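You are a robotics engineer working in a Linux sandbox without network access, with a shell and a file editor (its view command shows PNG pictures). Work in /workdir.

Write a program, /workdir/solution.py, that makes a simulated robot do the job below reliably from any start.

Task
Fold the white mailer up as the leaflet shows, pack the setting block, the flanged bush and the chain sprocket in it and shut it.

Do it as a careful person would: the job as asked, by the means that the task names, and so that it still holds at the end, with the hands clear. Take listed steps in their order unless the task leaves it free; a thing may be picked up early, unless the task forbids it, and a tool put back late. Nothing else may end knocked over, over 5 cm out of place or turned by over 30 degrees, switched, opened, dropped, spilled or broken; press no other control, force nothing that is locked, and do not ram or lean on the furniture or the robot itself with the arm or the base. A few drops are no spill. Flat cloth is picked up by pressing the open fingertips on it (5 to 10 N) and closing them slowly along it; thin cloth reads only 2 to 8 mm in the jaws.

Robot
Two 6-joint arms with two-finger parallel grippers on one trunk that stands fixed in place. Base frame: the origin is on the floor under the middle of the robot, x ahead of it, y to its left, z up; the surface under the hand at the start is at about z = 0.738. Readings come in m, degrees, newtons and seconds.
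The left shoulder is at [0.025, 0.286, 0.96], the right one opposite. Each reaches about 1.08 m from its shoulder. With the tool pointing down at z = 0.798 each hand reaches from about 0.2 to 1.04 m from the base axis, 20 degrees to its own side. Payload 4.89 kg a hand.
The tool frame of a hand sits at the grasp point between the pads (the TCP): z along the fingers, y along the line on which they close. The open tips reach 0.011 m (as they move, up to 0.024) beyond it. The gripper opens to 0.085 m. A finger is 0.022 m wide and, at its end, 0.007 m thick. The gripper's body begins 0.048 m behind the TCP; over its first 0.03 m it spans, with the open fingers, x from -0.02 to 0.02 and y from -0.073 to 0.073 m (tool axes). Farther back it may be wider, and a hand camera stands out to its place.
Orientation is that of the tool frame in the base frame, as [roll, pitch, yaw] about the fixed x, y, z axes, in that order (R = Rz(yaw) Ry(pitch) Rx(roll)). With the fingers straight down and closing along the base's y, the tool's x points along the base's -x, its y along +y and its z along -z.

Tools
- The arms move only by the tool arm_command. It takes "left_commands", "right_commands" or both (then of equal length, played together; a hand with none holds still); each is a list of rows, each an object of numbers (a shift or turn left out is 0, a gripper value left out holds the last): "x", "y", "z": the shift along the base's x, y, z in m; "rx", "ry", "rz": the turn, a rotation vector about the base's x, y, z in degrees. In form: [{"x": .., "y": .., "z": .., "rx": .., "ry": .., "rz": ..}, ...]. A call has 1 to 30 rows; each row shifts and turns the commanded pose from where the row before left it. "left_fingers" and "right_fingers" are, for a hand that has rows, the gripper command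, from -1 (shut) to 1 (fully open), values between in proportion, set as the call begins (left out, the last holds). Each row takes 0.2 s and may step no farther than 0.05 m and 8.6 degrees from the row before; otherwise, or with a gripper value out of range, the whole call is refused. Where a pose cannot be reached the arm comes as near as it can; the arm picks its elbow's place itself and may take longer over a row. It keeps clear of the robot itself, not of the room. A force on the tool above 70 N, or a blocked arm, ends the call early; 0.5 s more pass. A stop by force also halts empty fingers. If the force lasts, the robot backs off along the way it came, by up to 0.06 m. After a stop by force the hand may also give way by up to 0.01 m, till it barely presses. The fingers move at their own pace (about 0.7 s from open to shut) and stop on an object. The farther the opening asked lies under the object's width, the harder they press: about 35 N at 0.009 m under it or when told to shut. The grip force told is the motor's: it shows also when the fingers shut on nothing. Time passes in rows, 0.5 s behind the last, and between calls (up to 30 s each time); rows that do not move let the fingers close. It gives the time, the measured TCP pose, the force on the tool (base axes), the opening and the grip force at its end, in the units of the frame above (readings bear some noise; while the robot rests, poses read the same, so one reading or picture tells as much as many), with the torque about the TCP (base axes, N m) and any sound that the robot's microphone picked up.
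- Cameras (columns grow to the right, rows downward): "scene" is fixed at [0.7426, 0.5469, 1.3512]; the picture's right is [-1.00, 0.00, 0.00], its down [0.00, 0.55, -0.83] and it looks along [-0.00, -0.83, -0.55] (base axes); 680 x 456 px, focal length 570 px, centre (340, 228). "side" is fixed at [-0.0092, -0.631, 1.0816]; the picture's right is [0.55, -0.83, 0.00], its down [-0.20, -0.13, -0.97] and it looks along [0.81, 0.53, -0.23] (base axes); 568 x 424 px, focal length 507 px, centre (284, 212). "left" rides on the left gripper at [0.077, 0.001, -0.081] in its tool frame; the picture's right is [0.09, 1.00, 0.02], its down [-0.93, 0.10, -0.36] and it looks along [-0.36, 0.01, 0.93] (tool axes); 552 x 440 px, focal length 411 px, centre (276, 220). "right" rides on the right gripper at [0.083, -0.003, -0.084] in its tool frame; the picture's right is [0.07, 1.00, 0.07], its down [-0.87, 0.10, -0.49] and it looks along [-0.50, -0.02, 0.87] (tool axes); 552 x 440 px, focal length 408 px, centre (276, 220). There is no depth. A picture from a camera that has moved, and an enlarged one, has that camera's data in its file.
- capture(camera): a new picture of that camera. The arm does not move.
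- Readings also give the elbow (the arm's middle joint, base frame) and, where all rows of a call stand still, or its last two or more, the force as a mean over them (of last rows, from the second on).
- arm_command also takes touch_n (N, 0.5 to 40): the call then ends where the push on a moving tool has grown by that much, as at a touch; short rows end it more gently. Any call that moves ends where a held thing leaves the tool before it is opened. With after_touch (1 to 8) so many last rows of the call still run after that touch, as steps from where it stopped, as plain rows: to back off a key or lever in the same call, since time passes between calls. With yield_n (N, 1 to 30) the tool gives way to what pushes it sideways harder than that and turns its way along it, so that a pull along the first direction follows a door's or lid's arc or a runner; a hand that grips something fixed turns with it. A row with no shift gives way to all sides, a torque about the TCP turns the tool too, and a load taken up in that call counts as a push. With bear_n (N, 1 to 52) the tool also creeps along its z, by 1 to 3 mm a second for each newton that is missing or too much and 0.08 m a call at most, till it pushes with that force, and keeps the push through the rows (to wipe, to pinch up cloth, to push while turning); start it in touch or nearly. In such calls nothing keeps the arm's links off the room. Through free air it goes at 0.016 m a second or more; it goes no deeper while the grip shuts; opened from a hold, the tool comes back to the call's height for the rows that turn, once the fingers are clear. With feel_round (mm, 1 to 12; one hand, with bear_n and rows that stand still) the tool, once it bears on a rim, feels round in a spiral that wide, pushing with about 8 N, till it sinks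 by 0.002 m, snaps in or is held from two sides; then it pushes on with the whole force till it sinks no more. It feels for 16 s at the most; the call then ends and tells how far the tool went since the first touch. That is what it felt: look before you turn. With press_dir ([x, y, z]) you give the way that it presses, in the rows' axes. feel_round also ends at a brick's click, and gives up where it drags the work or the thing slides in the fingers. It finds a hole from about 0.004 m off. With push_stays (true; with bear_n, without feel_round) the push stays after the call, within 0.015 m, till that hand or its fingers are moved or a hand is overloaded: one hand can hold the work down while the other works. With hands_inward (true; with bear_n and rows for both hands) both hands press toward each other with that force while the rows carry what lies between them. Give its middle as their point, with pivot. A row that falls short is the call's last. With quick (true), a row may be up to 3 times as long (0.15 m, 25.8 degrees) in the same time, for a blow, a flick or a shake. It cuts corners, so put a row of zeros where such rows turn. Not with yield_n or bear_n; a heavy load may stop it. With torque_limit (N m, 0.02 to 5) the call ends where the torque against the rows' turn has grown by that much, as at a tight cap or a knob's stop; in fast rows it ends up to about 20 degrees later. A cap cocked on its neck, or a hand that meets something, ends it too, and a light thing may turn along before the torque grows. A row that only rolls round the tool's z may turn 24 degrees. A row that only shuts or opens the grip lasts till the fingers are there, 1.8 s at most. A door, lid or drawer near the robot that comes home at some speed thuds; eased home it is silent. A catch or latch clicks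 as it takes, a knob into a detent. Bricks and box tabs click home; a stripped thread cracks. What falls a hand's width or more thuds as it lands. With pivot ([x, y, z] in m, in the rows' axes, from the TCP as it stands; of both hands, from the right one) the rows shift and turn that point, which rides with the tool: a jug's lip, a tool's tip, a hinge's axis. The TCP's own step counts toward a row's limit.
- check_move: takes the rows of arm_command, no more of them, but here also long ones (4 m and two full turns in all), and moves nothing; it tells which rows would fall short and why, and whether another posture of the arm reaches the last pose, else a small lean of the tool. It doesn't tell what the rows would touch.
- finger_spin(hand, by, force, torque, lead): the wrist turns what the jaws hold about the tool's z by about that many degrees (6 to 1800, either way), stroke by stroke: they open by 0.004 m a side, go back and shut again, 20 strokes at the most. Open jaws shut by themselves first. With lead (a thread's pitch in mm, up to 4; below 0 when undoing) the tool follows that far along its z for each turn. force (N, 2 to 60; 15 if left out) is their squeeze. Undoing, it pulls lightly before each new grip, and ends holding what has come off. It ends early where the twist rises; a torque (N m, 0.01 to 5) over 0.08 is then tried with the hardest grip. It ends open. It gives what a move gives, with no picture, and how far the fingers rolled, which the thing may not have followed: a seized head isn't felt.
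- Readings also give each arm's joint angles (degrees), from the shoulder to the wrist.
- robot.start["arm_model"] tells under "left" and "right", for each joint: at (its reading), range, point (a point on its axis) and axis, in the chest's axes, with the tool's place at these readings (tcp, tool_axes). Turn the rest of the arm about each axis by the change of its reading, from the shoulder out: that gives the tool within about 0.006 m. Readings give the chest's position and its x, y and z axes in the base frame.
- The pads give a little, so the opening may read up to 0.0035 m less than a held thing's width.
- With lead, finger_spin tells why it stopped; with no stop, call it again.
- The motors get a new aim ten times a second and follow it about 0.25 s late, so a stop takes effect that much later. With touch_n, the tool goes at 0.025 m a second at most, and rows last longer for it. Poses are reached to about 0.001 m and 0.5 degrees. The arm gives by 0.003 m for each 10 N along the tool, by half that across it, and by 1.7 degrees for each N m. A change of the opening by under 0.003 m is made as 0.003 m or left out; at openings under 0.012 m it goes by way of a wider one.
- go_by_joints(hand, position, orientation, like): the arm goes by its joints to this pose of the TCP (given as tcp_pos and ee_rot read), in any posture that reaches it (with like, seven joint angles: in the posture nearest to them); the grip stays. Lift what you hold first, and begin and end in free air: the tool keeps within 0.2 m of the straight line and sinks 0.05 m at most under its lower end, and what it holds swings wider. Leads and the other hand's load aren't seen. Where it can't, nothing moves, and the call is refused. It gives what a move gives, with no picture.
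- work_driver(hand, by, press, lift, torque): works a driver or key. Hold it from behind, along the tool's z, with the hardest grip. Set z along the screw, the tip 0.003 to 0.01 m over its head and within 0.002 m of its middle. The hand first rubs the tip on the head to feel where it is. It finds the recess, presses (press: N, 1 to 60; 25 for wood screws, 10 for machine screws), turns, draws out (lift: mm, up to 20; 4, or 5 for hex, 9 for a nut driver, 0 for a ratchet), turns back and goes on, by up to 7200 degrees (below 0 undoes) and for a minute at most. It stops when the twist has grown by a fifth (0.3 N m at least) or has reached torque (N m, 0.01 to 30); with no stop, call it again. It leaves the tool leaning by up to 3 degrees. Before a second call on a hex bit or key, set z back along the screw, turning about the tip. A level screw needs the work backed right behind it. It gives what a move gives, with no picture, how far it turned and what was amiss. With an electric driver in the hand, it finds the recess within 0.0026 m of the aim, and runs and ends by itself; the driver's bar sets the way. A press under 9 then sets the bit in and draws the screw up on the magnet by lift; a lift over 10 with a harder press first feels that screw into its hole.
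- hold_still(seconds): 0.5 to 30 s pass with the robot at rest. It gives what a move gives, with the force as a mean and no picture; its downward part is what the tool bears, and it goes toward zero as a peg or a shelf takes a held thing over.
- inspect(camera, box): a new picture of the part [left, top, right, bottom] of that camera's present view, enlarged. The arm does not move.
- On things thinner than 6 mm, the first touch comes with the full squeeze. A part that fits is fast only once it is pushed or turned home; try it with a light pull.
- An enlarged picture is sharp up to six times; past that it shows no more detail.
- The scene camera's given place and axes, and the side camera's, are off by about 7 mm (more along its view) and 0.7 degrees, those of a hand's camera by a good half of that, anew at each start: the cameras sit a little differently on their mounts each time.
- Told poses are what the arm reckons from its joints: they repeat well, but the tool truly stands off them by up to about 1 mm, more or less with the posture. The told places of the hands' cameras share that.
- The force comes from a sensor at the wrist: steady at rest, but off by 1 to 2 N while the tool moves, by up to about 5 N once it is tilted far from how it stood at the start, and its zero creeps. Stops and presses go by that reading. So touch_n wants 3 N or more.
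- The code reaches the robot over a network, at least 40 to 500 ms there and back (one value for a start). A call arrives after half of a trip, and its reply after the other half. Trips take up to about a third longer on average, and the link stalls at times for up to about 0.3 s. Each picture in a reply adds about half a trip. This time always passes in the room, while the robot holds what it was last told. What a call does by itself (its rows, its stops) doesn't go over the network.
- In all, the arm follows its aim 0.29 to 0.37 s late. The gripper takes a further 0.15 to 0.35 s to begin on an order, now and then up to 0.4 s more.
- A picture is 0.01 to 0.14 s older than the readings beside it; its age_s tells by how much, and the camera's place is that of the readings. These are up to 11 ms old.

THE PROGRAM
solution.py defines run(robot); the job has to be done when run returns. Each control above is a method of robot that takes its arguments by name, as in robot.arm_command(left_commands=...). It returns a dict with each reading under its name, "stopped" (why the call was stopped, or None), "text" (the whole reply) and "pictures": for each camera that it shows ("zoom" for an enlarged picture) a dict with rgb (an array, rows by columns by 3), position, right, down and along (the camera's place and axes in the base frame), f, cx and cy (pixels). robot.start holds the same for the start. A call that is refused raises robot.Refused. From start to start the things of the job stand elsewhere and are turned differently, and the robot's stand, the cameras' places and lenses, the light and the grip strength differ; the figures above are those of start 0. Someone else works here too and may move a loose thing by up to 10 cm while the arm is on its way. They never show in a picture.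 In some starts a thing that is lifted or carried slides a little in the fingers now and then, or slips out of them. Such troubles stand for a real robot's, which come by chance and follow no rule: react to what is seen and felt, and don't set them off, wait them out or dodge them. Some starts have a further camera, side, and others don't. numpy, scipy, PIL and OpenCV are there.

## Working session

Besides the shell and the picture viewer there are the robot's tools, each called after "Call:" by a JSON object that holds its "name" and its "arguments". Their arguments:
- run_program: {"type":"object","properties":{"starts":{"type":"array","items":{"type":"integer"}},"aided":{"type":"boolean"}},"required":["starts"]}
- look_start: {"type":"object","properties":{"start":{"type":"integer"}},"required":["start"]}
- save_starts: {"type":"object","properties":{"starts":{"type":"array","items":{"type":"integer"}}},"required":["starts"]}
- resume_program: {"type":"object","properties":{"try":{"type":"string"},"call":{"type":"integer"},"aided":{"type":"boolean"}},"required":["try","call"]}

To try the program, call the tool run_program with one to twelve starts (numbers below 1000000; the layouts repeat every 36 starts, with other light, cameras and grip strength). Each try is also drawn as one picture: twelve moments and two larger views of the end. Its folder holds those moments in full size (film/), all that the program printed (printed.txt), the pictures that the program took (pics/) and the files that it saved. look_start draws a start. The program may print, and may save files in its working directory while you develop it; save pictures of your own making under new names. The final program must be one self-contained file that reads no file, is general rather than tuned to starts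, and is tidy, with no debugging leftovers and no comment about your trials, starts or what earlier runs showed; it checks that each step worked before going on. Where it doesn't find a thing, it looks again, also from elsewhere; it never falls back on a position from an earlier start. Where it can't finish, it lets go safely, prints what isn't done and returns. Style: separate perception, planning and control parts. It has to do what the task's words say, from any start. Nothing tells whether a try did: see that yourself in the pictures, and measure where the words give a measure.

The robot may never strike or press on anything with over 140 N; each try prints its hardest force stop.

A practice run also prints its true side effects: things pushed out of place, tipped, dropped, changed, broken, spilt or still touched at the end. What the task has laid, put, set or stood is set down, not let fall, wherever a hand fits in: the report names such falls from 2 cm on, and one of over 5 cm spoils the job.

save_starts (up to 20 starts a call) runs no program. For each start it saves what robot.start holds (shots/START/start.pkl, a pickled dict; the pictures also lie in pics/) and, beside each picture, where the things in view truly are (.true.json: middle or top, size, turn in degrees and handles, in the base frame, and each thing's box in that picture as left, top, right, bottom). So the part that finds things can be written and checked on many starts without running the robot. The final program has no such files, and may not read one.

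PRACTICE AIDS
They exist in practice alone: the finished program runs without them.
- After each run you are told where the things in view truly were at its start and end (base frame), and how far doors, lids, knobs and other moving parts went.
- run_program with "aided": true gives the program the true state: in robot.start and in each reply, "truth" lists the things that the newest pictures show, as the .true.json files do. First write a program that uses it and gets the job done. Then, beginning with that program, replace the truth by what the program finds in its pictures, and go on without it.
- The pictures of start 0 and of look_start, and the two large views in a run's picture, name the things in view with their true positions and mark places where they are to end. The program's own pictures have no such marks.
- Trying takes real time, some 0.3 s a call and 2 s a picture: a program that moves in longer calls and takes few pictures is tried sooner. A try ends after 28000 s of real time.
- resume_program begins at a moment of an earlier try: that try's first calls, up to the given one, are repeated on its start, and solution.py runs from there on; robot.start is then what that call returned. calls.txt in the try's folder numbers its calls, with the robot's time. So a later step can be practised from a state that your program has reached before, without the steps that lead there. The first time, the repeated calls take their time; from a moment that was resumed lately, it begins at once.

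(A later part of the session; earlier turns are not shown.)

Call:
{"name": "run_program", "arguments": {"starts": [52,61,62,63,64,65,66,67,68,69,70,71]}}

```text
start 52: the program ran to its end; ended at 1126 s after 562 calls; force stops 0; side effects: none; picture: runs/060_start52/film.png
truly, at the start (base frame, m): white mailer middle [0.748, 0.048, 0.748], turned -71.0 degrees; setting block middle [1.016, 0.165, 0.755], turned 60.0 degrees; white mailer inside top [0.752, 0.049, 0.749], turned -71.0 degrees; flanged bush middle [0.695, -0.262, 0.756], turned -23.0 degrees; chain sprocket middle [0.78, 0.263, 0.756], turned -174.0 degrees; white mailer right front ear middle [0.71, -0.073, 0.748], turned to -0.0 degrees (shut 90.0, open 0.0); white mailer right inner wall middle [0.8, -0.107, 0.748], turned to 0.0 degrees (shut 90.0, open 0.0); white mailer right wall top middle [0.792, -0.081, 0.748], turned to -0.0 degrees (shut 90.0, open 0.0); white mailer right outer wall middle [0.783, -0.055, 0.748], turned to -0.0 degrees (shut 90.0, open 0.0); white mailer front wall middle [0.677, 0.023, 0.748], turned to 0.0 degrees (shut 90.0, open 0.0); white mailer left inner wall middle [0.697, 0.202, 0.748], turned to 0.0 degrees (shut 90.0, open 0.0); white mailer left wall top middle [0.705, 0.176, 0.748], turned to -0.0 degrees (shut 90.0, open 0.0); white mailer right back ear middle [0.852, -0.026, 0.748], turned to 0.0 degrees (shut 90.0, open 0.0); white mailer left front ear middle [0.645, 0.121, 0.748], turned to -0.0 degrees (shut 90.0, open 0.0); white mailer left outer wall middle [0.714, 0.15, 0.748], turned to -0.0 degrees (shut 90.0, open 0.0); white mailer back wall middle [0.821, 0.072, 0.748], turned to -0.0 degrees (shut 90.0,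 open 0.0)
truly, at the end (base frame, m): white mailer middle [0.686, -0.009, 0.747], turned -100.0 degrees; setting block middle [0.662, -0.018, 0.758], turned 80.0 degrees; white mailer inside top [0.69, -0.01, 0.749], turned -100.0 degrees; flanged bush middle [0.702, -0.042, 0.759], turned -41.0 degrees; chain sprocket middle [0.712, 0.02, 0.759], turned -177.0 degrees
truly, parts that move: white mailer right front ear turns from 90 (shut) to 0 (open) degrees: -0 at the start, -3 to 172 on the way, 89.4 at the end; white mailer right inner wall turns from 90 (shut) to 0 (open) degrees: 0 at the start, 0 to 110.3 on the way, 85.9 at the end; white mailer right wall top turns from 90 (shut) to 0 (open) degrees: -0 at the start, -0 to 97.8 on the way, 93.2 at the end; white mailer right outer wall turns from 90 (shut) to 0 (open) degrees: -0 at the start, -2 to 90.5 on the way, 89.4 at the end; white mailer front wall turns from 90 (shut) to 0 (open) degrees: 0 at the start, 0 to 137.8 on the way, 89.3 at the end; white mailer left inner wall turns from 90 (shut) to 0 (open) degrees: 0 at the start, 0 to 110.4 on the way, 85.4 at the end; white mailer left wall top turns from 90 (shut) to 0 (open) degrees: -0 at the start, -0.1 to 99.5 on the way, 93.7 at the end; white mailer right back ear turns from 90 (shut) to 0 (open) degrees: 0 at the start, -4.9 to 172 on the way, 89.4 at the end
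The mailer is folded, packed and shut.

start 61: the program ran to its end; ended at 1223 s after 518 calls; force stops 0; side effects: none; picture: runs/060_start61/film.png
truly, at the start (base frame, m): white mailer middle [0.713, -0.022, 0.741], turned -85.0 degrees; setting block middle [0.789, 0.254, 0.75], turned -113.0 degrees; white mailer inside top [0.717, -0.022, 0.743], turned -85.0 degrees; flanged bush middle [0.926, -0.166, 0.749], turned 179.0 degrees; chain sprocket middle [0.857, 0.243, 0.749], turned 57.0 degrees; white mailer left inner wall middle [0.699, 0.14, 0.741], turned to 0.0 degrees (shut 90.0, open 0.0); white mailer left wall top middle [0.701, 0.113, 0.741], turned to -0.0 degrees (shut 90.0, open 0.0); white mailer right front ear middle [0.648, -0.131, 0.741], turned to -0.0 degrees (shut 90.0, open 0.0); white mailer left outer wall middle [0.704, 0.085, 0.741], turned to -0.0 degrees (shut 90.0, open 0.0); white mailer right inner wall middle [0.728, -0.184, 0.741], turned to 0.0 degrees (shut 90.0, open 0.0); white mailer left front ear middle [0.63, 0.073, 0.741], turned to -0.0 degrees (shut 90.0, open 0.0); white mailer left back ear middle [0.779, 0.086, 0.741], turned to 0.0 degrees (shut 90.0, open 0.0); white mailer right wall top middle [0.726, -0.157, 0.741], turned to -0.0 degrees (shut 90.0, open 0.0); white mailer right outer wall middle [0.723, -0.13, 0.741], turned to -0.0 degrees (shut 90.0, open 0.0); white mailer front wall middle [0.638, -0.029, 0.741], turned to 0.0 degrees (shut 90.0, open 0.0); white mailer left lid wing middle [0.856, 0.081, 0.741], turned to 0.0 degrees (shut 90.0, open 0.0)
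truly, at the end (base frame, m): white mailer middle [0.68, 0.019, 0.741], turned -79.0 degrees; setting block middle [0.661, 0.002, 0.753], turned -79.0 degrees; white mailer inside top [0.684, 0.02, 0.743], turned -79.0 degrees; flanged bush middle [0.707, -0.005, 0.752], turned 173.0 degrees; chain sprocket middle [0.697, 0.056, 0.752], turned 81.0 degrees
truly, parts that move: white mailer left inner wall turns from 90 (shut) to 0 (open) degrees: 0 at the start, -0.1 to 109.3 on the way, 85.7 at the end; white mailer left wall top turns from 90 (shut) to 0 (open) degrees: -0 at the start, -0 to 96.3 on the way, 93.4 at the end; white mailer right front ear turns from 90 (shut) to 0 (open) degrees: -0 at the start, -5.1 to 166.4 on the way, 89.4 at the end; white mailer left outer wall turns from 90 (shut) to 0 (open) degrees: -0 at the start, -1.7 to 90.5 on the way, 89.4 at the end; white mailer right inner wall turns from 90 (shut) to 0 (open) degrees: 0 at the start, 0 to 109.1 on the way, 85 at the end; white mailer left front ear turns from 90 (shut) to 0 (open) degrees: -0 at the start, -2.6 to 166.5 on the way, 89.4 at the end; white mailer left back ear turns from 90 (shut) to 0 (open) degrees: 0 at the start, -4.3 to 165.3 on the way, 89.4 at the end; white mailer right wall top turns from 90 (shut) to 0 (open) degrees: -0 at the start, -0 to 99.4 on the way, 94.1 at the end
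The mailer is folded, packed and shut.

start 62: the program ran to its end; ended at 1053 s after 491 calls; force stops 0; side effects: none; picture: runs/060_start62/film.png
truly, at the start (base frame, m): white mailer middle [0.766, -0.077, 0.738], turned -122.0 degrees; setting block middle [0.675, -0.434, 0.745], turned 96.0 degrees; white mailer inside top [0.769, -0.079, 0.739], turned -122.0 degrees; flanged bush middle [0.977, 0.169, 0.747], turned -156.0 degrees; chain sprocket middle [0.933, 0.104, 0.746], turned 64.0 degrees; white mailer right inner wall middle [0.68, -0.215, 0.738], turned to 0.0 degrees (shut 90.0, open 0.0); white mailer right front ear middle [0.649, -0.124, 0.738], turned to -0.0 degrees (shut 90.0, open 0.0); white mailer right wall top middle [0.694, -0.192, 0.738], turned to -0.0 degrees (shut 90.0, open 0.0); white mailer right outer wall middle [0.709, -0.168, 0.738], turned to -0.0 degrees (shut 90.0, open 0.0); white mailer right back ear middle [0.775, -0.203, 0.738], turned to 0.0 degrees (shut 90.0, open 0.0); white mailer front wall middle [0.702, -0.037, 0.738], turned to 0.0 degrees (shut 90.0, open 0.0); white mailer left front ear middle [0.757, 0.05, 0.738], turned to -0.0 degrees (shut 90.0, open 0.0); white mailer right lid wing middle [0.847, -0.233, 0.738], turned to 0.0 degrees (shut 90.0, open 0.0); white mailer back wall middle [0.831, -0.117, 0.738], turned to -0.0 degrees (shut 90.0, open 0.0); white mailer left outer wall middle [0.823, 0.015, 0.738], turned to -0.0 degrees (shut 90.0, open 0.0); white mailer left wall top middle [0.838, 0.039, 0.738], turned to -0.0 degrees (shut 90.0, open 0.0)
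truly, at the end (base frame, m): white mailer middle [0.717, -0.015, 0.738], turned -103.0 degrees; setting block middle [0.693, -0.022, 0.748], turned 77.0 degrees; white mailer inside top [0.721, -0.016, 0.739], turned -103.0 degrees; flanged bush middle [0.734, -0.049, 0.749], turned -154.0 degrees; chain sprocket middle [0.746, 0.012, 0.749], turned 71.0 degrees
truly, parts that move: white mailer right inner wall turns from 90 (shut) to 0 (open) degrees: 0 at the start, 0 to 109.5 on the way, 86.2 at the end; white mailer right front ear turns from 90 (shut) to 0 (open) degrees: -0 at the start, -3.2 to 166.3 on the way, 89.4 at the end; white mailer right wall top turns from 90 (shut) to 0 (open) degrees: -0 at the start, -0 to 98 on the way, 93 at the end; white mailer right outer wall turns from 90 (shut) to 0 (open) degrees: -0 at the start, -1.8 to 90.4 on the way, 89.4 at the end; white mailer right back ear turns from 90 (shut) to 0 (open) degrees: 0 at the start, -4.4 to 166.8 on the way, 89.4 at the end; white mailer front wall turns from 90 (shut) to 0 (open) degrees: 0 at the start, 0 to 137.6 on the way, 89.3 at the end; white mailer left front ear turns from 90 (shut) to 0 (open) degrees: -0 at the start, -5.8 to 165.7 on the way, 89.4 at the end; white mailer right lid wing turns from 90 (shut) to 0 (open) degrees: 0 at the start, -2.9 to 154.3 on the way, 92.4 at the end
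The mailer is folded, packed and shut.

start 63: the program ran to its end; ended at 1171 s after 512 calls; force stops 0; side effects: none; picture: runs/060_start63/film.png
truly, at the start (base frame, m): white mailer middle [0.798, -0.154, 0.75], turned -136.0 degrees; setting block middle [0.814, -0.442, 0.757], turned -65.0 degrees; white mailer inside top [0.801, -0.157, 0.751], turned -136.0 degrees; flanged bush middle [0.852, 0.212, 0.759], turned 30.0 degrees; chain sprocket middle [0.846, 0.273, 0.757], turned 155.0 degrees; white mailer right inner wall middle [0.681, -0.267, 0.75], turned to 0.0 degrees (shut 90.0, open 0.0); white mailer right wall top middle [0.7, -0.248, 0.75], turned to -0.0 degrees (shut 90.0, open 0.0); white mailer right front ear middle [0.673, -0.171, 0.75], turned to -0.0 degrees (shut 90.0, open 0.0); white mailer right outer wall middle [0.721, -0.229, 0.75], turned to -0.0 degrees (shut 90.0, open 0.0); white mailer right back ear middle [0.776, -0.278, 0.75], turned to 0.0 degrees (shut 90.0, open 0.0); white mailer front wall middle [0.746, -0.099, 0.75], turned to 0.0 degrees (shut 90.0, open 0.0); white mailer right lid wing middle [0.839, -0.325, 0.75], turned to 0.0 degrees (shut 90.0, open 0.0); white mailer back wall middle [0.851, -0.209, 0.75], turned to -0.0 degrees (shut 90.0, open 0.0); white mailer lid middle [0.903, -0.262, 0.75], turned to -0.0 degrees (shut 90.0, open 0.0); white mailer left front ear middle [0.82, -0.029, 0.75], turned to -0.0 degrees (shut 90.0, open 0.0)
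truly, at the end (base frame, m): white mailer middle [0.712, 0.007, 0.749], turned -89.0 degrees; setting block middle [0.69, -0.006, 0.76], turned -89.0 degrees; white mailer inside top [0.716, 0.007, 0.751], turned -89.0 degrees; flanged bush middle [0.737, -0.024, 0.761], turned 44.0 degrees; chain sprocket middle [0.735, 0.039, 0.76], turned 167.0 degrees
truly, parts that move: white mailer right inner wall turns from 90 (shut) to 0 (open) degrees: 0 at the start, 0 to 109.6 on the way, 85 at the end; white mailer right wall top turns from 90 (shut) to 0 (open) degrees: -0 at the start, -0 to 99.4 on the way, 94.1 at the end; white mailer right front ear turns from 90 (shut) to 0 (open) degrees: -0 at the start, -4.7 to 164 on the way, 89.4 at the end; white mailer right outer wall turns from 90 (shut) to 0 (open) degrees: -0 at the start, -0.5 to 90.4 on the way, 89.4 at the end; white mailer right back ear turns from 90 (shut) to 0 (open) degrees: 0 at the start, -1.2 to 165.5 on the way, 89.4 at the end; white mailer front wall turns from 90 (shut) to 0 (open) degrees: 0 at the start, 0 to 137.2 on the way, 89.3 at the end; white mailer right lid wing turns from 90 (shut) to 0 (open) degrees: 0 at the start, 0 to 153.5 on the way, 91.9 at the end; white mailer back wall turns from 90 (shut) to 0 (open) degrees: -0 at the start, -0 to 137.2 on the way, 91.2 at the end
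The mailer is folded, packed and shut.

start 64: the program ran to its end; ended at 1096 s after 516 calls; force stops 0; side effects: none; picture: runs/060_start64/film.png
truly, at the start (base frame, m): white mailer middle [0.739, -0.076, 0.746], turned -87.0 degrees; setting block middle [0.897, 0.148, 0.754], turned -17.0 degrees; white mailer inside top [0.743, -0.076, 0.747], turned -87.0 degrees; flanged bush middle [0.927, -0.371, 0.754], turned -156.0 degrees; chain sprocket middle [0.758, 0.278, 0.755], turned 176.0 degrees; white mailer right front ear middle [0.67, -0.182, 0.746], turned to -0.0 degrees (shut 90.0, open 0.0); white mailer left inner wall middle [0.73, 0.087, 0.746], turned to 0.0 degrees (shut 90.0, open 0.0); white mailer left wall top middle [0.731, 0.06, 0.746], turned to -0.0 degrees (shut 90.0, open 0.0); white mailer left front ear middle [0.659, 0.022, 0.746], turned to -0.0 degrees (shut 90.0, open 0.0); white mailer right inner wall middle [0.747, -0.238, 0.746], turned to 0.0 degrees (shut 90.0, open 0.0); white mailer right wall top middle [0.746, -0.211, 0.746], turned to -0.0 degrees (shut 90.0, open 0.0); white mailer left outer wall middle [0.733, 0.032, 0.746], turned to -0.0 degrees (shut 90.0, open 0.0); white mailer right outer wall middle [0.744, -0.184, 0.746], turned to -0.0 degrees (shut 90.0, open 0.0); white mailer front wall middle [0.663, -0.08, 0.746], turned to 0.0 degrees (shut 90.0, open 0.0); white mailer left back ear middle [0.808, 0.03, 0.746], turned to 0.0 degrees (shut 90.0, open 0.0); white mailer right back ear middle [0.819, -0.174, 0.746], turned to 0.0 degrees (shut 90.0, open 0.0)
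truly, at the end (base frame, m): white mailer middle [0.681, -0.015, 0.746], turned -101.0 degrees; setting block middle [0.657, -0.024, 0.757], turned -101.0 degrees; white mailer inside top [0.685, -0.016, 0.747], turned -101.0 degrees; flanged bush middle [0.699, -0.048, 0.757], turned -171.0 degrees; chain sprocket middle [0.711, 0.013, 0.757], turned 173.0 degrees
truly, parts that move: white mailer right front ear turns from 90 (shut) to 0 (open) degrees: -0 at the start, -2.8 to 166.3 on the way, 89.4 at the end; white mailer left inner wall turns from 90 (shut) to 0 (open) degrees: 0 at the start, 0 to 109.1 on the way, 85 at the end; white mailer left wall top turns from 90 (shut) to 0 (open) degrees: -0 at the start, -0 to 99.3 on the way, 94.2 at the end; white mailer left front ear turns from 90 (shut) to 0 (open) degrees: -0 at the start, -4.4 to 164.8 on the way, 89.4 at the end; white mailer right inner wall turns from 90 (shut) to 0 (open) degrees: 0 at the start, 0 to 109.8 on the way, 87.6 at the end; white mailer right wall top turns from 90 (shut) to 0 (open) degrees: -0 at the start, -0 to 95.9 on the way, 91.5 at the end; white mailer left outer wall turns from 90 (shut) to 0 (open) degrees: -0 at the start, -0.5 to 90.5 on the way, 89.4 at the end; white mailer right outer wall turns from 90 (shut) to 0 (open) degrees: -0 at the start, -1.6 to 90.5 on the way, 89.4 at the end
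The mailer is folded, packed and shut.

start 65: the program ran to its end; ended at 1185 s after 508 calls; force stops 0; side effects: none; picture: runs/060_start65/film.png
truly, at the start (base frame, m): white mailer middle [0.712, -0.044, 0.742], turned -122.0 degrees; setting block middle [0.727, -0.377, 0.75], turned -103.0 degrees; white mailer inside top [0.716, -0.046, 0.743], turned -122.0 degrees; flanged bush middle [0.851, 0.269, 0.751], turned -122.0 degrees; chain sprocket middle [0.868, 0.175, 0.749], turned -158.0 degrees; white mailer right inner wall middle [0.626, -0.183, 0.742], turned to 0.0 degrees (shut 90.0, open 0.0); white mailer left front ear middle [0.703, 0.082, 0.742], turned to -0.0 degrees (shut 90.0, open 0.0); white mailer right wall top middle [0.641, -0.16, 0.742], turned to -0.0 degrees (shut 90.0, open 0.0); white mailer right outer wall middle [0.655, -0.136, 0.742], turned to -0.0 degrees (shut 90.0, open 0.0); white mailer right back ear middle [0.722, -0.17, 0.742], turned to 0.0 degrees (shut 90.0, open 0.0); white mailer front wall middle [0.648, -0.004, 0.742], turned to 0.0 degrees (shut 90.0, open 0.0); white mailer right lid wing middle [0.794, -0.2, 0.742], turned to 0.0 degrees (shut 90.0, open 0.0); white mailer right front ear middle [0.595, -0.091, 0.742], turned to -0.0 degrees (shut 90.0, open 0.0); white mailer left inner wall middle [0.799, 0.094, 0.742], turned to 0.0 degrees (shut 90.0, open 0.0); white mailer left wall top middle [0.784, 0.071, 0.742], turned to -0.0 degrees (shut 90.0, open 0.0); white mailer left outer wall middle [0.77, 0.047, 0.742], turned to -0.0 degrees (shut 90.0, open 0.0)
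truly, at the end (base frame, m): white mailer middle [0.69, -0.016, 0.742], turned -106.0 degrees; setting block middle [0.665, -0.022, 0.753], turned -106.0 degrees; white mailer inside top [0.694, -0.017, 0.743], turned -106.0 degrees; flanged bush middle [0.706, -0.052, 0.754], turned -130.0 degrees; chain sprocket middle [0.719, 0.01, 0.752], turned -157.0 degrees
truly, parts that move: white mailer right inner wall turns from 90 (shut) to 0 (open) degrees: 0 at the start, 0 to 110.7 on the way, 86.1 at the end; white mailer left front ear turns from 90 (shut) to 0 (open) degrees: -0 at the start, -6.1 to 167 on the way, 89.4 at the end; white mailer right wall top turns from 90 (shut) to 0 (open) degrees: -0 at the start, -0 to 98.1 on the way, 93.1 at the end; white mailer right outer wall turns from 90 (shut) to 0 (open) degrees: -0 at the start, -2 to 90.5 on the way, 89.4 at the end; white mailer right back ear turns from 90 (shut) to 0 (open) degrees: 0 at the start, -4.6 to 167.2 on the way, 89.4 at the end; white mailer front wall turns from 90 (shut) to 0 (open) degrees: 0 at the start, 0 to 137.7 on the way, 89.3 at the end; white mailer right lid wing turns from 90 (shut) to 0 (open) degrees: 0 at the start, -3 to 153.6 on the way, 92 at the end; white mailer right front ear turns from 90 (shut) to 0 (open) degrees: -0 at the start, -2.9 to 172 on the way, 89.4 at the end
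The mailer is folded, packed and shut.

start 66: the program ran to its end; ended at 1151 s after 527 calls; force stops 1, the hardest at 70 N; side effects: none; picture: runs/060_start66/film.png
truly, at the start (base frame, m): white mailer middle [0.727, 0.284, 0.747], turned 139.0 degrees; setting block middle [0.922, -0.091, 0.755], turned -150.0 degrees; white mailer inside top [0.725, 0.281, 0.748], turned 139.0 degrees; flanged bush middle [0.688, 0.599, 0.754], turned 91.0 degrees; chain sprocket middle [0.78, 0.602, 0.755], turned -94.0 degrees; white mailer tuck flap middle [0.583, 0.117, 0.747], turned to -0.0 degrees (shut 90.0, open 0.0); white mailer right inner wall middle [0.604, 0.39, 0.747], turned to 0.0 degrees (shut 90.0, open 0.0); white mailer right wall top middle [0.625, 0.373, 0.747], turned to -0.0 degrees (shut 90.0, open 0.0); white mailer left lid wing middle [0.696, 0.111, 0.747], turned to 0.0 degrees (shut 90.0, open 0.0); white mailer lid middle [0.629, 0.17, 0.747], turned to -0.0 degrees (shut 90.0, open 0.0); white mailer right outer wall middle [0.646, 0.354, 0.747], turned to -0.0 degrees (shut 90.0, open 0.0); white mailer right front ear middle [0.699, 0.407, 0.747], turned to -0.0 degrees (shut 90.0, open 0.0); white mailer right lid wing middle [0.561, 0.228, 0.747], turned to 0.0 degrees (shut 90.0, open 0.0); white mailer right back ear middle [0.601, 0.294, 0.747], turned to 0.0 degrees (shut 90.0, open 0.0); white mailer back wall middle [0.678, 0.226, 0.747], turned to -0.0 degrees (shut 90.0, open 0.0); white mailer left back ear middle [0.756, 0.161, 0.747], turned to 0.0 degrees (shut 90.0, open 0.0)
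truly, at the end (base frame, m): white mailer middle [0.667, 0.021, 0.746], turned -73.0 degrees; setting block middle [0.649, 0.003, 0.758], turned -73.0 degrees; white mailer inside top [0.671, 0.022, 0.748], turned -73.0 degrees; flanged bush middle [0.701, -0.001, 0.757], turned 92.0 degrees; chain sprocket middle [0.678, 0.058, 0.758], turned -91.0 degrees
truly, parts that move: white mailer tuck flap turns from 90 (shut) to 0 (open) degrees: -0 at the start, -0 to 96.9 on the way, 87.9 at the end; white mailer right inner wall turns from 90 (shut) to 0 (open) degrees: 0 at the start, 0 to 109.8 on the way, 85 at the end; white mailer right wall top turns from 90 (shut) to 0 (open) degrees: -0 at the start, -0 to 99.2 on the way, 94.1 at the end; white mailer left lid wing turns from 90 (shut) to 0 (open) degrees: 0 at the start, -2.3 to 152.5 on the way, 91.3 at the end; white mailer lid turns from 90 (shut) to 0 (open) degrees: -0 at the start, -0.7 to 91.5 on the way, 91.5 at the end; white mailer right outer wall turns from 90 (shut) to 0 (open) degrees: -0 at the start, -1.5 to 90.4 on the way, 89.4 at the end; white mailer right front ear turns from 90 (shut) to 0 (open) degrees: -0 at the start, -6.4 to 172 on the way, 89.4 at the end; white mailer right lid wing turns from 90 (shut) to 0 (open) degrees: 0 at the start, -0.1 to 154.2 on the way, 92.4 at the end
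The mailer is folded, packed and shut.

start 67: the program ran to its end; ended at 1132 s after 512 calls; force stops 0; side effects: none; picture: runs/060_start67/film.png
truly, at the start (base frame, m): white mailer middle [0.795, -0.048, 0.749], turned 95.0 degrees; setting block middle [0.812, -0.287, 0.757], turned 179.0 degrees; white mailer inside top [0.791, -0.048, 0.75], turned 95.0 degrees; flanged bush middle [0.759, 0.303, 0.757], turned -160.0 degrees; chain sprocket middle [0.817, 0.186, 0.757], turned 33.0 degrees; white mailer left back ear middle [0.729, -0.155, 0.749], turned to 0.0 degrees (shut 90.0, open 0.0); white mailer left inner wall middle [0.809, -0.21, 0.749], turned to 0.0 degrees (shut 90.0, open 0.0); white mailer left lid wing middle [0.652, -0.149, 0.749], turned to 0.0 degrees (shut 90.0, open 0.0); white mailer left wall top middle [0.807, -0.183, 0.749], turned to -0.0 degrees (shut 90.0, open 0.0); white mailer left outer wall middle [0.804, -0.155, 0.749], turned to -0.0 degrees (shut 90.0, open 0.0); white mailer back wall middle [0.719, -0.054, 0.749], turned to -0.0 degrees (shut 90.0, open 0.0); white mailer lid middle [0.645, -0.06, 0.749], turned to -0.0 degrees (shut 90.0, open 0.0); white mailer left front ear middle [0.878, -0.143, 0.749], turned to -0.0 degrees (shut 90.0, open 0.0); white mailer tuck flap middle [0.575, -0.066, 0.749], turned to -0.0 degrees (shut 90.0, open 0.0); white mailer front wall middle [0.871, -0.041, 0.749], turned to 0.0 degrees (shut 90.0, open 0.0); white mailer right lid wing middle [0.637, 0.029, 0.749], turned to 0.0 degrees (shut 90.0, open 0.0)
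truly, at the end (base frame, m): white mailer middle [0.669, -0.004, 0.749], turned -92.0 degrees; setting block middle [0.646, -0.016, 0.76], turned 88.0 degrees; white mailer inside top [0.673, -0.004, 0.75], turned -92.0 degrees; flanged bush middle [0.694, -0.036, 0.76], turned -154.0 degrees; chain sprocket middle [0.693, 0.028, 0.76], turned 44.0 degrees
truly, parts that move: white mailer left back ear turns from 90 (shut) to 0 (open) degrees: 0 at the start, -1.2 to 166.8 on the way, 89.4 at the end; white mailer left inner wall turns from 90 (shut) to 0 (open) degrees: 0 at the start, 0 to 109.7 on the way, 85 at the end; white mailer left lid wing turns from 90 (shut) to 0 (open) degrees: 0 at the start, 0 to 155.1 on the way, 92.9 at the end; white mailer left wall top turns from 90 (shut) to 0 (open) degrees: -0 at the start, -0 to 99.5 on the way, 94.1 at the end; white mailer left outer wall turns from 90 (shut) to 0 (open) degrees: -0 at the start, -0.6 to 90.5 on the way, 89.4 at the end; white mailer back wall turns from 90 (shut) to 0 (open) degrees: -0 at the start, -0 to 137.7 on the way, 91.2 at the end; white mailer lid turns from 90 (shut) to 0 (open) degrees: -0 at the start, -0.4 to 91.5 on the way, 91.5 at the end; white mailer left front ear turns from 90 (shut) to 0 (open) degrees: -0 at the start, -5.7 to 166.3 on the way, 89.4 at the end
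The mailer is folded, packed and shut.

start 68: the program ran to its end; ended at 1468 s after 615 calls; force stops 0; side effects: none; picture: runs/060_start68/film.png
truly, at the start (base frame, m): white mailer middle [0.756, 0.122, 0.747], turned -114.0 degrees; setting block middle [0.786, 0.423, 0.756], turned 156.0 degrees; white mailer inside top [0.76, 0.12, 0.749], turned -114.0 degrees; flanged bush middle [0.912, -0.095, 0.756], turned 121.0 degrees; chain sprocket middle [0.676, 0.319, 0.756], turned 37.0 degrees; white mailer left front ear middle [0.729, 0.245, 0.747], turned to -0.0 degrees (shut 90.0, open 0.0); white mailer front wall middle [0.687, 0.152, 0.747], turned to 0.0 degrees (shut 90.0, open 0.0); white mailer right inner wall middle [0.691, -0.027, 0.747], turned to 0.0 degrees (shut 90.0, open 0.0); white mailer right wall top middle [0.701, -0.003, 0.747], turned to -0.0 degrees (shut 90.0, open 0.0); white mailer left wall top middle [0.811, 0.246, 0.747], turned to -0.0 degrees (shut 90.0, open 0.0); white mailer left outer wall middle [0.8, 0.221, 0.747], turned to -0.0 degrees (shut 90.0, open 0.0); white mailer left inner wall middle [0.822, 0.271, 0.747], turned to 0.0 degrees (shut 90.0, open 0.0); white mailer right front ear middle [0.647, 0.058, 0.747], turned to -0.0 degrees (shut 90.0, open 0.0); white mailer right outer wall middle [0.713, 0.023, 0.747], turned to -0.0 degrees (shut 90.0, open 0.0); white mailer right back ear middle [0.783, -0.002, 0.747], turned to 0.0 degrees (shut 90.0, open 0.0); white mailer left back ear middle [0.865, 0.185, 0.747], turned to 0.0 degrees (shut 90.0, open 0.0)
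truly, at the end (base frame, m): white mailer middle [0.697, 0.017, 0.747], turned -78.0 degrees; setting block middle [0.676, -0.001, 0.759], turned 103.0 degrees; white mailer inside top [0.701, 0.018, 0.749], turned -78.0 degrees; flanged bush middle [0.727, -0.007, 0.758], turned 118.0 degrees; chain sprocket middle [0.71, 0.053, 0.758], turned 54.0 degrees; white mailer tuck flap middle [0.649, 0.006, 0.778], turned to 91.8 degrees (shut 90.0, open 0.0); white mailer front wall middle [0.646, 0.006, 0.772], turned to 89.5 degrees (shut 90.0, open 0.0); white mailer lid middle [0.698, 0.017, 0.798], turned to 87.6 degrees (shut 90.0, open 0.0); white mailer right wall top middle [0.714, -0.062, 0.796], turned to 94.0 degrees (shut 90.0, open 0.0); white mailer right front ear middle [0.685, -0.068, 0.771], turned to 89.4 degrees (shut 90.0, open 0.0); white mailer left wall top middle [0.68, 0.095, 0.796], turned to 93.3 degrees (shut 90.0, open 0.0); white mailer right lid wing middle [0.712, -0.053, 0.78], turned to 90.7 degrees (shut 90.0, open 0.0); white mailer left front ear middle [0.651, 0.089, 0.771], turned to 89.4 degrees (shut 90.0, open 0.0); white mailer right inner wall middle [0.713, -0.058, 0.772], turned to 85.1 degrees (shut 90.0, open 0.0); white mailer left lid wing middle [0.681, 0.086, 0.78], turned to 92.3 degrees (shut 90.0, open 0.0); white mailer right outer wall middle [0.715, -0.065, 0.772], turned to 89.4 degrees (shut 90.0, open 0.0)
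truly, parts that move: white mailer left front ear turns from 90 (shut) to 0 (open) degrees: -0 at the start, -2.8 to 165.4 on the way, 89.4 at the end; white mailer front wall turns from 90 (shut) to 0 (open) degrees: 0 at the start, 0 to 137.7 on the way, 89.5 at the end; white mailer right inner wall turns from 90 (shut) to 0 (open) degrees: 0 at the start, 0 to 110.2 on the way, 85.1 at the end; white mailer right wall top turns from 90 (shut) to 0 (open) degrees: -0 at the start, -0 to 99.5 on the way, 94 at the end; white mailer left wall top turns from 90 (shut) to 0 (open) degrees: -0 at the start, -0.1 to 98.3 on the way, 93.3 at the end; white mailer left outer wall turns from 90 (shut) to 0 (open) degrees: -0 at the start, -2 to 90.4 on the way, 89.4 at the end; white mailer left inner wall turns from 90 (shut) to 0 (open) degrees: 0 at the start, 0 to 109.4 on the way, 85.9 at the end; white mailer right front ear turns from 90 (shut) to 0 (open) degrees: -0 at the start, -5.8 to 168.3 on the way, 89.4 at the end
at call 611 ['shut']
Stopped: the lid does not stay shut. Not done: shut the lid.

start 69: the program ran to its end; ended at 1208 s after 520 calls; force stops 0; side effects: none; picture: runs/060_start69/film.png
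truly, at the start (base frame, m): white mailer middle [0.784, 0.2, 0.75], turned -116.0 degrees; setting block middle [0.686, -0.068, 0.757], turned 147.0 degrees; white mailer inside top [0.788, 0.199, 0.751], turned -116.0 degrees; flanged bush middle [0.799, 0.417, 0.758], turned 11.0 degrees; chain sprocket middle [0.75, 0.527, 0.758], turned 112.0 degrees; white mailer right inner wall middle [0.714, 0.054, 0.75], turned to 0.0 degrees (shut 90.0, open 0.0); white mailer right wall top middle [0.725, 0.078, 0.75], turned to -0.0 degrees (shut 90.0, open 0.0); white mailer left front ear middle [0.761, 0.325, 0.75], turned to -0.0 degrees (shut 90.0, open 0.0); white mailer right outer wall middle [0.737, 0.103, 0.75], turned to -0.0 degrees (shut 90.0, open 0.0); white mailer right front ear middle [0.673, 0.141, 0.75], turned to -0.0 degrees (shut 90.0, open 0.0); white mailer right back ear middle [0.807, 0.076, 0.75], turned to 0.0 degrees (shut 90.0, open 0.0); white mailer front wall middle [0.716, 0.233, 0.75], turned to 0.0 degrees (shut 90.0, open 0.0); white mailer left inner wall middle [0.855, 0.347, 0.75], turned to 0.0 degrees (shut 90.0, open 0.0); white mailer left wall top middle [0.843, 0.323, 0.75], turned to -0.0 degrees (shut 90.0, open 0.0); white mailer left outer wall middle [0.831, 0.298, 0.75], turned to -0.0 degrees (shut 90.0, open 0.0)
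truly, at the end (base frame, m): white mailer middle [0.693, 0.017, 0.75], turned -78.0 degrees; setting block middle [0.674, 0.0, 0.76], turned 102.0 degrees; white mailer inside top [0.697, 0.017, 0.751], turned -78.0 degrees; flanged bush middle [0.723, -0.008, 0.761], turned 19.0 degrees; chain sprocket middle [0.709, 0.053, 0.761], turned 115.0 degrees
truly, parts that move: white mailer right inner wall turns from 90 (shut) to 0 (open) degrees: 0 at the start, 0 to 109 on the way, 85 at the end; white mailer right wall top turns from 90 (shut) to 0 (open) degrees: -0 at the start, -0 to 99.3 on the way, 94.1 at the end; white mailer left front ear turns from 90 (shut) to 0 (open) degrees: -0 at the start, -2.7 to 172 on the way, 89.4 at the end; white mailer right outer wall turns from 90 (shut) to 0 (open) degrees: -0 at the start, -0.6 to 90.5 on the way, 89.4 at the end; white mailer right front ear turns from 90 (shut) to 0 (open) degrees: -0 at the start, -5.3 to 172 on the way, 89.4 at the end; white mailer right back ear turns from 90 (shut) to 0 (open) degrees: 0 at the start, -1.4 to 172 on the way, 89.4 at the end; white mailer front wall turns from 90 (shut) to 0 (open) degrees: 0 at the start, 0 to 137.5 on the way, 89.3 at the end; white mailer left inner wall turns from 90 (shut) to 0 (open) degrees: 0 at the start, 0 to 109.7 on the way, 86 at the end
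The mailer is folded, packed and shut.

start 70: the program ran to its end; ended at 1273 s after 564 calls; force stops 0; side effects: none; picture: runs/060_start70/film.png
truly, at the start (base frame, m): white mailer middle [0.782, -0.126, 0.74], turned 51.0 degrees; setting block middle [0.888, 0.163, 0.748], turned -70.0 degrees; white mailer inside top [0.779, -0.123, 0.741], turned 51.0 degrees; flanged bush middle [0.776, -0.431, 0.749], turned -149.0 degrees; chain sprocket middle [0.898, 0.242, 0.748], turned 108.0 degrees; white mailer tuck flap middle [0.609, 0.013, 0.74], turned to -0.0 degrees (shut 90.0, open 0.0); white mailer left inner wall middle [0.68, -0.253, 0.74], turned to 0.0 degrees (shut 90.0, open 0.0); white mailer right lid wing middle [0.72, 0.039, 0.74], turned to 0.0 degrees (shut 90.0, open 0.0); white mailer left wall top middle [0.697, -0.232, 0.74], turned to -0.0 degrees (shut 90.0, open 0.0); white mailer left outer wall middle [0.715, -0.21, 0.74], turned to -0.0 degrees (shut 90.0, open 0.0); white mailer lid middle [0.665, -0.032, 0.74], turned to -0.0 degrees (shut 90.0, open 0.0); white mailer left front ear middle [0.777, -0.252, 0.74], turned to -0.0 degrees (shut 90.0, open 0.0); white mailer left back ear middle [0.66, -0.159, 0.74], turned to 0.0 degrees (shut 90.0, open 0.0); white mailer right back ear middle [0.787, 0.001, 0.74], turned to 0.0 degrees (shut 90.0, open 0.0); white mailer back wall middle [0.723, -0.078, 0.74], turned to -0.0 degrees (shut 90.0, open 0.0); white mailer left lid wing middle [0.608, -0.101, 0.74], turned to 0.0 degrees (shut 90.0, open 0.0)
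truly, at the end (base frame, m): white mailer middle [0.676, -0.007, 0.74], turned -97.0 degrees; setting block middle [0.652, -0.019, 0.751], turned -97.0 degrees; white mailer inside top [0.68, -0.008, 0.741], turned -97.0 degrees; flanged bush middle [0.695, -0.04, 0.751], turned -161.0 degrees; chain sprocket middle [0.702, 0.022, 0.751], turned 129.0 degrees
truly, parts that move: white mailer tuck flap turns from 90 (shut) to 0 (open) degrees: -0 at the start, -0 to 96.9 on the way, 87.9 at the end; white mailer left inner wall turns from 90 (shut) to 0 (open) degrees: 0 at the start, 0 to 109.5 on the way, 85.1 at the end; white mailer right lid wing turns from 90 (shut) to 0 (open) degrees: 0 at the start, -4 to 154.6 on the way, 92.3 at the end; white mailer left wall top turns from 90 (shut) to 0 (open) degrees: -0 at the start, -0 to 99.4 on the way, 94 at the end; white mailer left outer wall turns from 90 (shut) to 0 (open) degrees: -0 at the start, -0.6 to 90.4 on the way, 89.4 at the end; white mailer lid turns from 90 (shut) to 0 (open) degrees: -0 at the start, -0.7 to 91.5 on the way, 91.5 at the end; white mailer left front ear turns from 90 (shut) to 0 (open) degrees: -0 at the start, -5.1 to 166.3 on the way, 89.4 at the end; white mailer left back ear turns from 90 (shut) to 0 (open) degrees: 0 at the start, -1.4 to 166.6 on the way, 89.4 at the end
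The mailer is folded, packed and shut.

start 71: the program ran to its end; ended at 1261 s after 543 calls; force stops 1, the hardest at 70 N; side effects: none; picture: runs/060_start71/film.png
truly, at the start (base frame, m): white mailer middle [0.769, -0.152, 0.751], turned 0.0 degrees; setting block middle [0.643, 0.2, 0.759], turned 99.0 degrees; white mailer inside top [0.769, -0.148, 0.753], turned 0.0 degrees; flanged bush middle [0.639, 0.026, 0.759], turned -180.0 degrees; chain sprocket middle [0.862, -0.313, 0.76], turned -26.0 degrees; white mailer left front ear middle [0.667, -0.226, 0.751], turned to -0.0 degrees (shut 90.0, open 0.0); white mailer left inner wall middle [0.606, -0.151, 0.751], turned to 0.0 degrees (shut 90.0, open 0.0); white mailer left wall top middle [0.633, -0.151, 0.751], turned to -0.0 degrees (shut 90.0, open 0.0); white mailer left outer wall middle [0.661, -0.151, 0.751], turned to -0.0 degrees (shut 90.0, open 0.0); white mailer front wall middle [0.769, -0.228, 0.751], turned to 0.0 degrees (shut 90.0, open 0.0); white mailer left back ear middle [0.668, -0.077, 0.751], turned to 0.0 degrees (shut 90.0, open 0.0); white mailer left lid wing middle [0.681, 0.0, 0.751], turned to 0.0 degrees (shut 90.0, open 0.0); white mailer tuck flap middle [0.771, 0.069, 0.751], turned to -0.0 degrees (shut 90.0, open 0.0); white mailer back wall middle [0.77, -0.076, 0.751], turned to -0.0 degrees (shut 90.0, open 0.0)
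truly, at the end (base frame, m): white mailer middle [0.66, -0.009, 0.751], turned -97.0 degrees; setting block middle [0.637, -0.019, 0.762], turned 83.0 degrees; white mailer inside top [0.664, -0.009, 0.753], turned -97.0 degrees; flanged bush middle [0.682, -0.041, 0.762], turned -173.0 degrees; chain sprocket middle [0.685, 0.021, 0.763], turned -41.0 degrees
truly, parts that move: white mailer left front ear turns from 90 (shut) to 0 (open) degrees: -0 at the start, -6.3 to 165.4 on the way, 89.4 at the end; white mailer left inner wall turns from 90 (shut) to 0 (open) degrees: 0 at the start, 0 to 110.3 on the way, 85 at the end; white mailer left wall top turns from 90 (shut) to 0 (open) degrees: -0 at the start, -0 to 99.4 on the way, 94.2 at the end; white mailer left outer wall turns from 90 (shut) to 0 (open) degrees: -0 at the start, -0.7 to 90.4 on the way, 89.4 at the end; white mailer front wall turns from 90 (shut) to 0 (open) degrees: 0 at the start, 0 to 137.8 on the way, 89.3 at the end; white mailer left back ear turns from 90 (shut) to 0 (open) degrees: 0 at the start, -1.3 to 167.1 on the way, 89.4 at the end; white mailer left lid wing turns from 90 (shut) to 0 (open) degrees: 0 at the start, -0.2 to 152.7 on the way, 91.5 at the end; white mailer tuck flap turns from 90 (shut) to 0 (open) degrees: -0 at the start, -0 to 97.2 on the way, 87.9 at the end
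The mailer is folded, packed and shut.
```

```bash
cd /workdir && ls runs | grep 060 && grep -n '!!' runs/060_start66/log.txt | head -40; echo; grep -n '!!.*limit' runs/060_start{66,71}/log.txt; wc -l src/*.py
```

```text
060_start52
060_start61
060_start62
060_start63
060_start64
060_start65
060_start66
060_start67
060_start68
060_start69
060_start70
060_start71
51:   52 102.2 set_down touch_n r [-428.6  221.1    7.8] e[ 0.6 -0.6  4. ] F[ 0.8 -0.5 -1.5] w39.2 !! stopped in row 9 (right hand): the force on the tool changed by as much as was asked; the commanded pose now lies on the row's line, as far along as the tool got
271:   284 646.5 roll_over l [-78.7  -7.4  60.6] e[ 5.8  0.  38.6] F[0.2 0.  1.3] w49.6 !! stopped in row 13 (right hand): the force on the tool passed its limit at 70 N (the readings are from after the stop); the commanded pose is now the measured one
287:   300 670.1 seat_tab l [-80.   -4.6  20.1] e[ 0.   1.4 13. ] F[-1.4 -3.8 31.8] w9.6 !! heard: click
332:   347 753.8 seat_tab r [80.1 -5.2 19.6] e[ 0.1  0.8 13.6] F[ 2.  -8.2 30.1] w9.6 !! heard: click
373:   389 825.2 set_down touch_n l [-32.7  21.4  11.8] e[0.3 0.2 2.7] F[ 0.3 -0.4  0.9] w28.8 !! stopped in row 9 (left hand): the force on the tool changed by as much as was asked; the commanded pose now lies on the row's line, as far along as the tool got
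396:   413 861.9 set_down touch_n l [30.4 26.5 11.9] e[0.4 0.3 2.6] F[ 0.4 -0.5  1.3] w30.0 !! stopped in row 9 (left hand): the force on the tool changed by as much as was asked; the commanded pose now lies on the row's line, as far along as the tool got
420:   438 904.1 set_down touch_n r [ 12.4 -22.6   6.3] e[-0.6 -0.2  2.7] F[-0.9  0.4 -1.9] w58.0 !! stopped in row 9 (right hand): the force on the tool changed by as much as was asked; the commanded pose now lies on the row's line, as far along as the tool got

runs/060_start66/log.txt:271:   284 646.5 roll_over l [-78.7  -7.4  60.6] e[ 5.8  0.  38.6] F[0.2 0.  1.3] w49.6 !! stopped in row 13 (right hand): the force on the tool passed its limit at 70 N (the readings are from after the stop); the commanded pose is now the measured one
runs/060_start71/log.txt:296:   309 727.1 seat_tab r [80.  -7.6 22.3] e[-0.  -1.6  0.3] F[-0.1  0.5  0.5] w9.2 !! stopped in row 3 (right hand): the force on the tool passed its limit at 70 N (the readings are from after the stop); the commanded pose is now the measured one
  123 src/a_geometry.py
  101 src/b1_shapes.py
  307 src/b2_vision.py
  180 src/b3_things.py
   72 src/c0_arm.py
  363 src/c1_plans.py
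  180 src/d_control.py
  653 src/e_job.py
  107 src/z_debug.py
 2086 total
```

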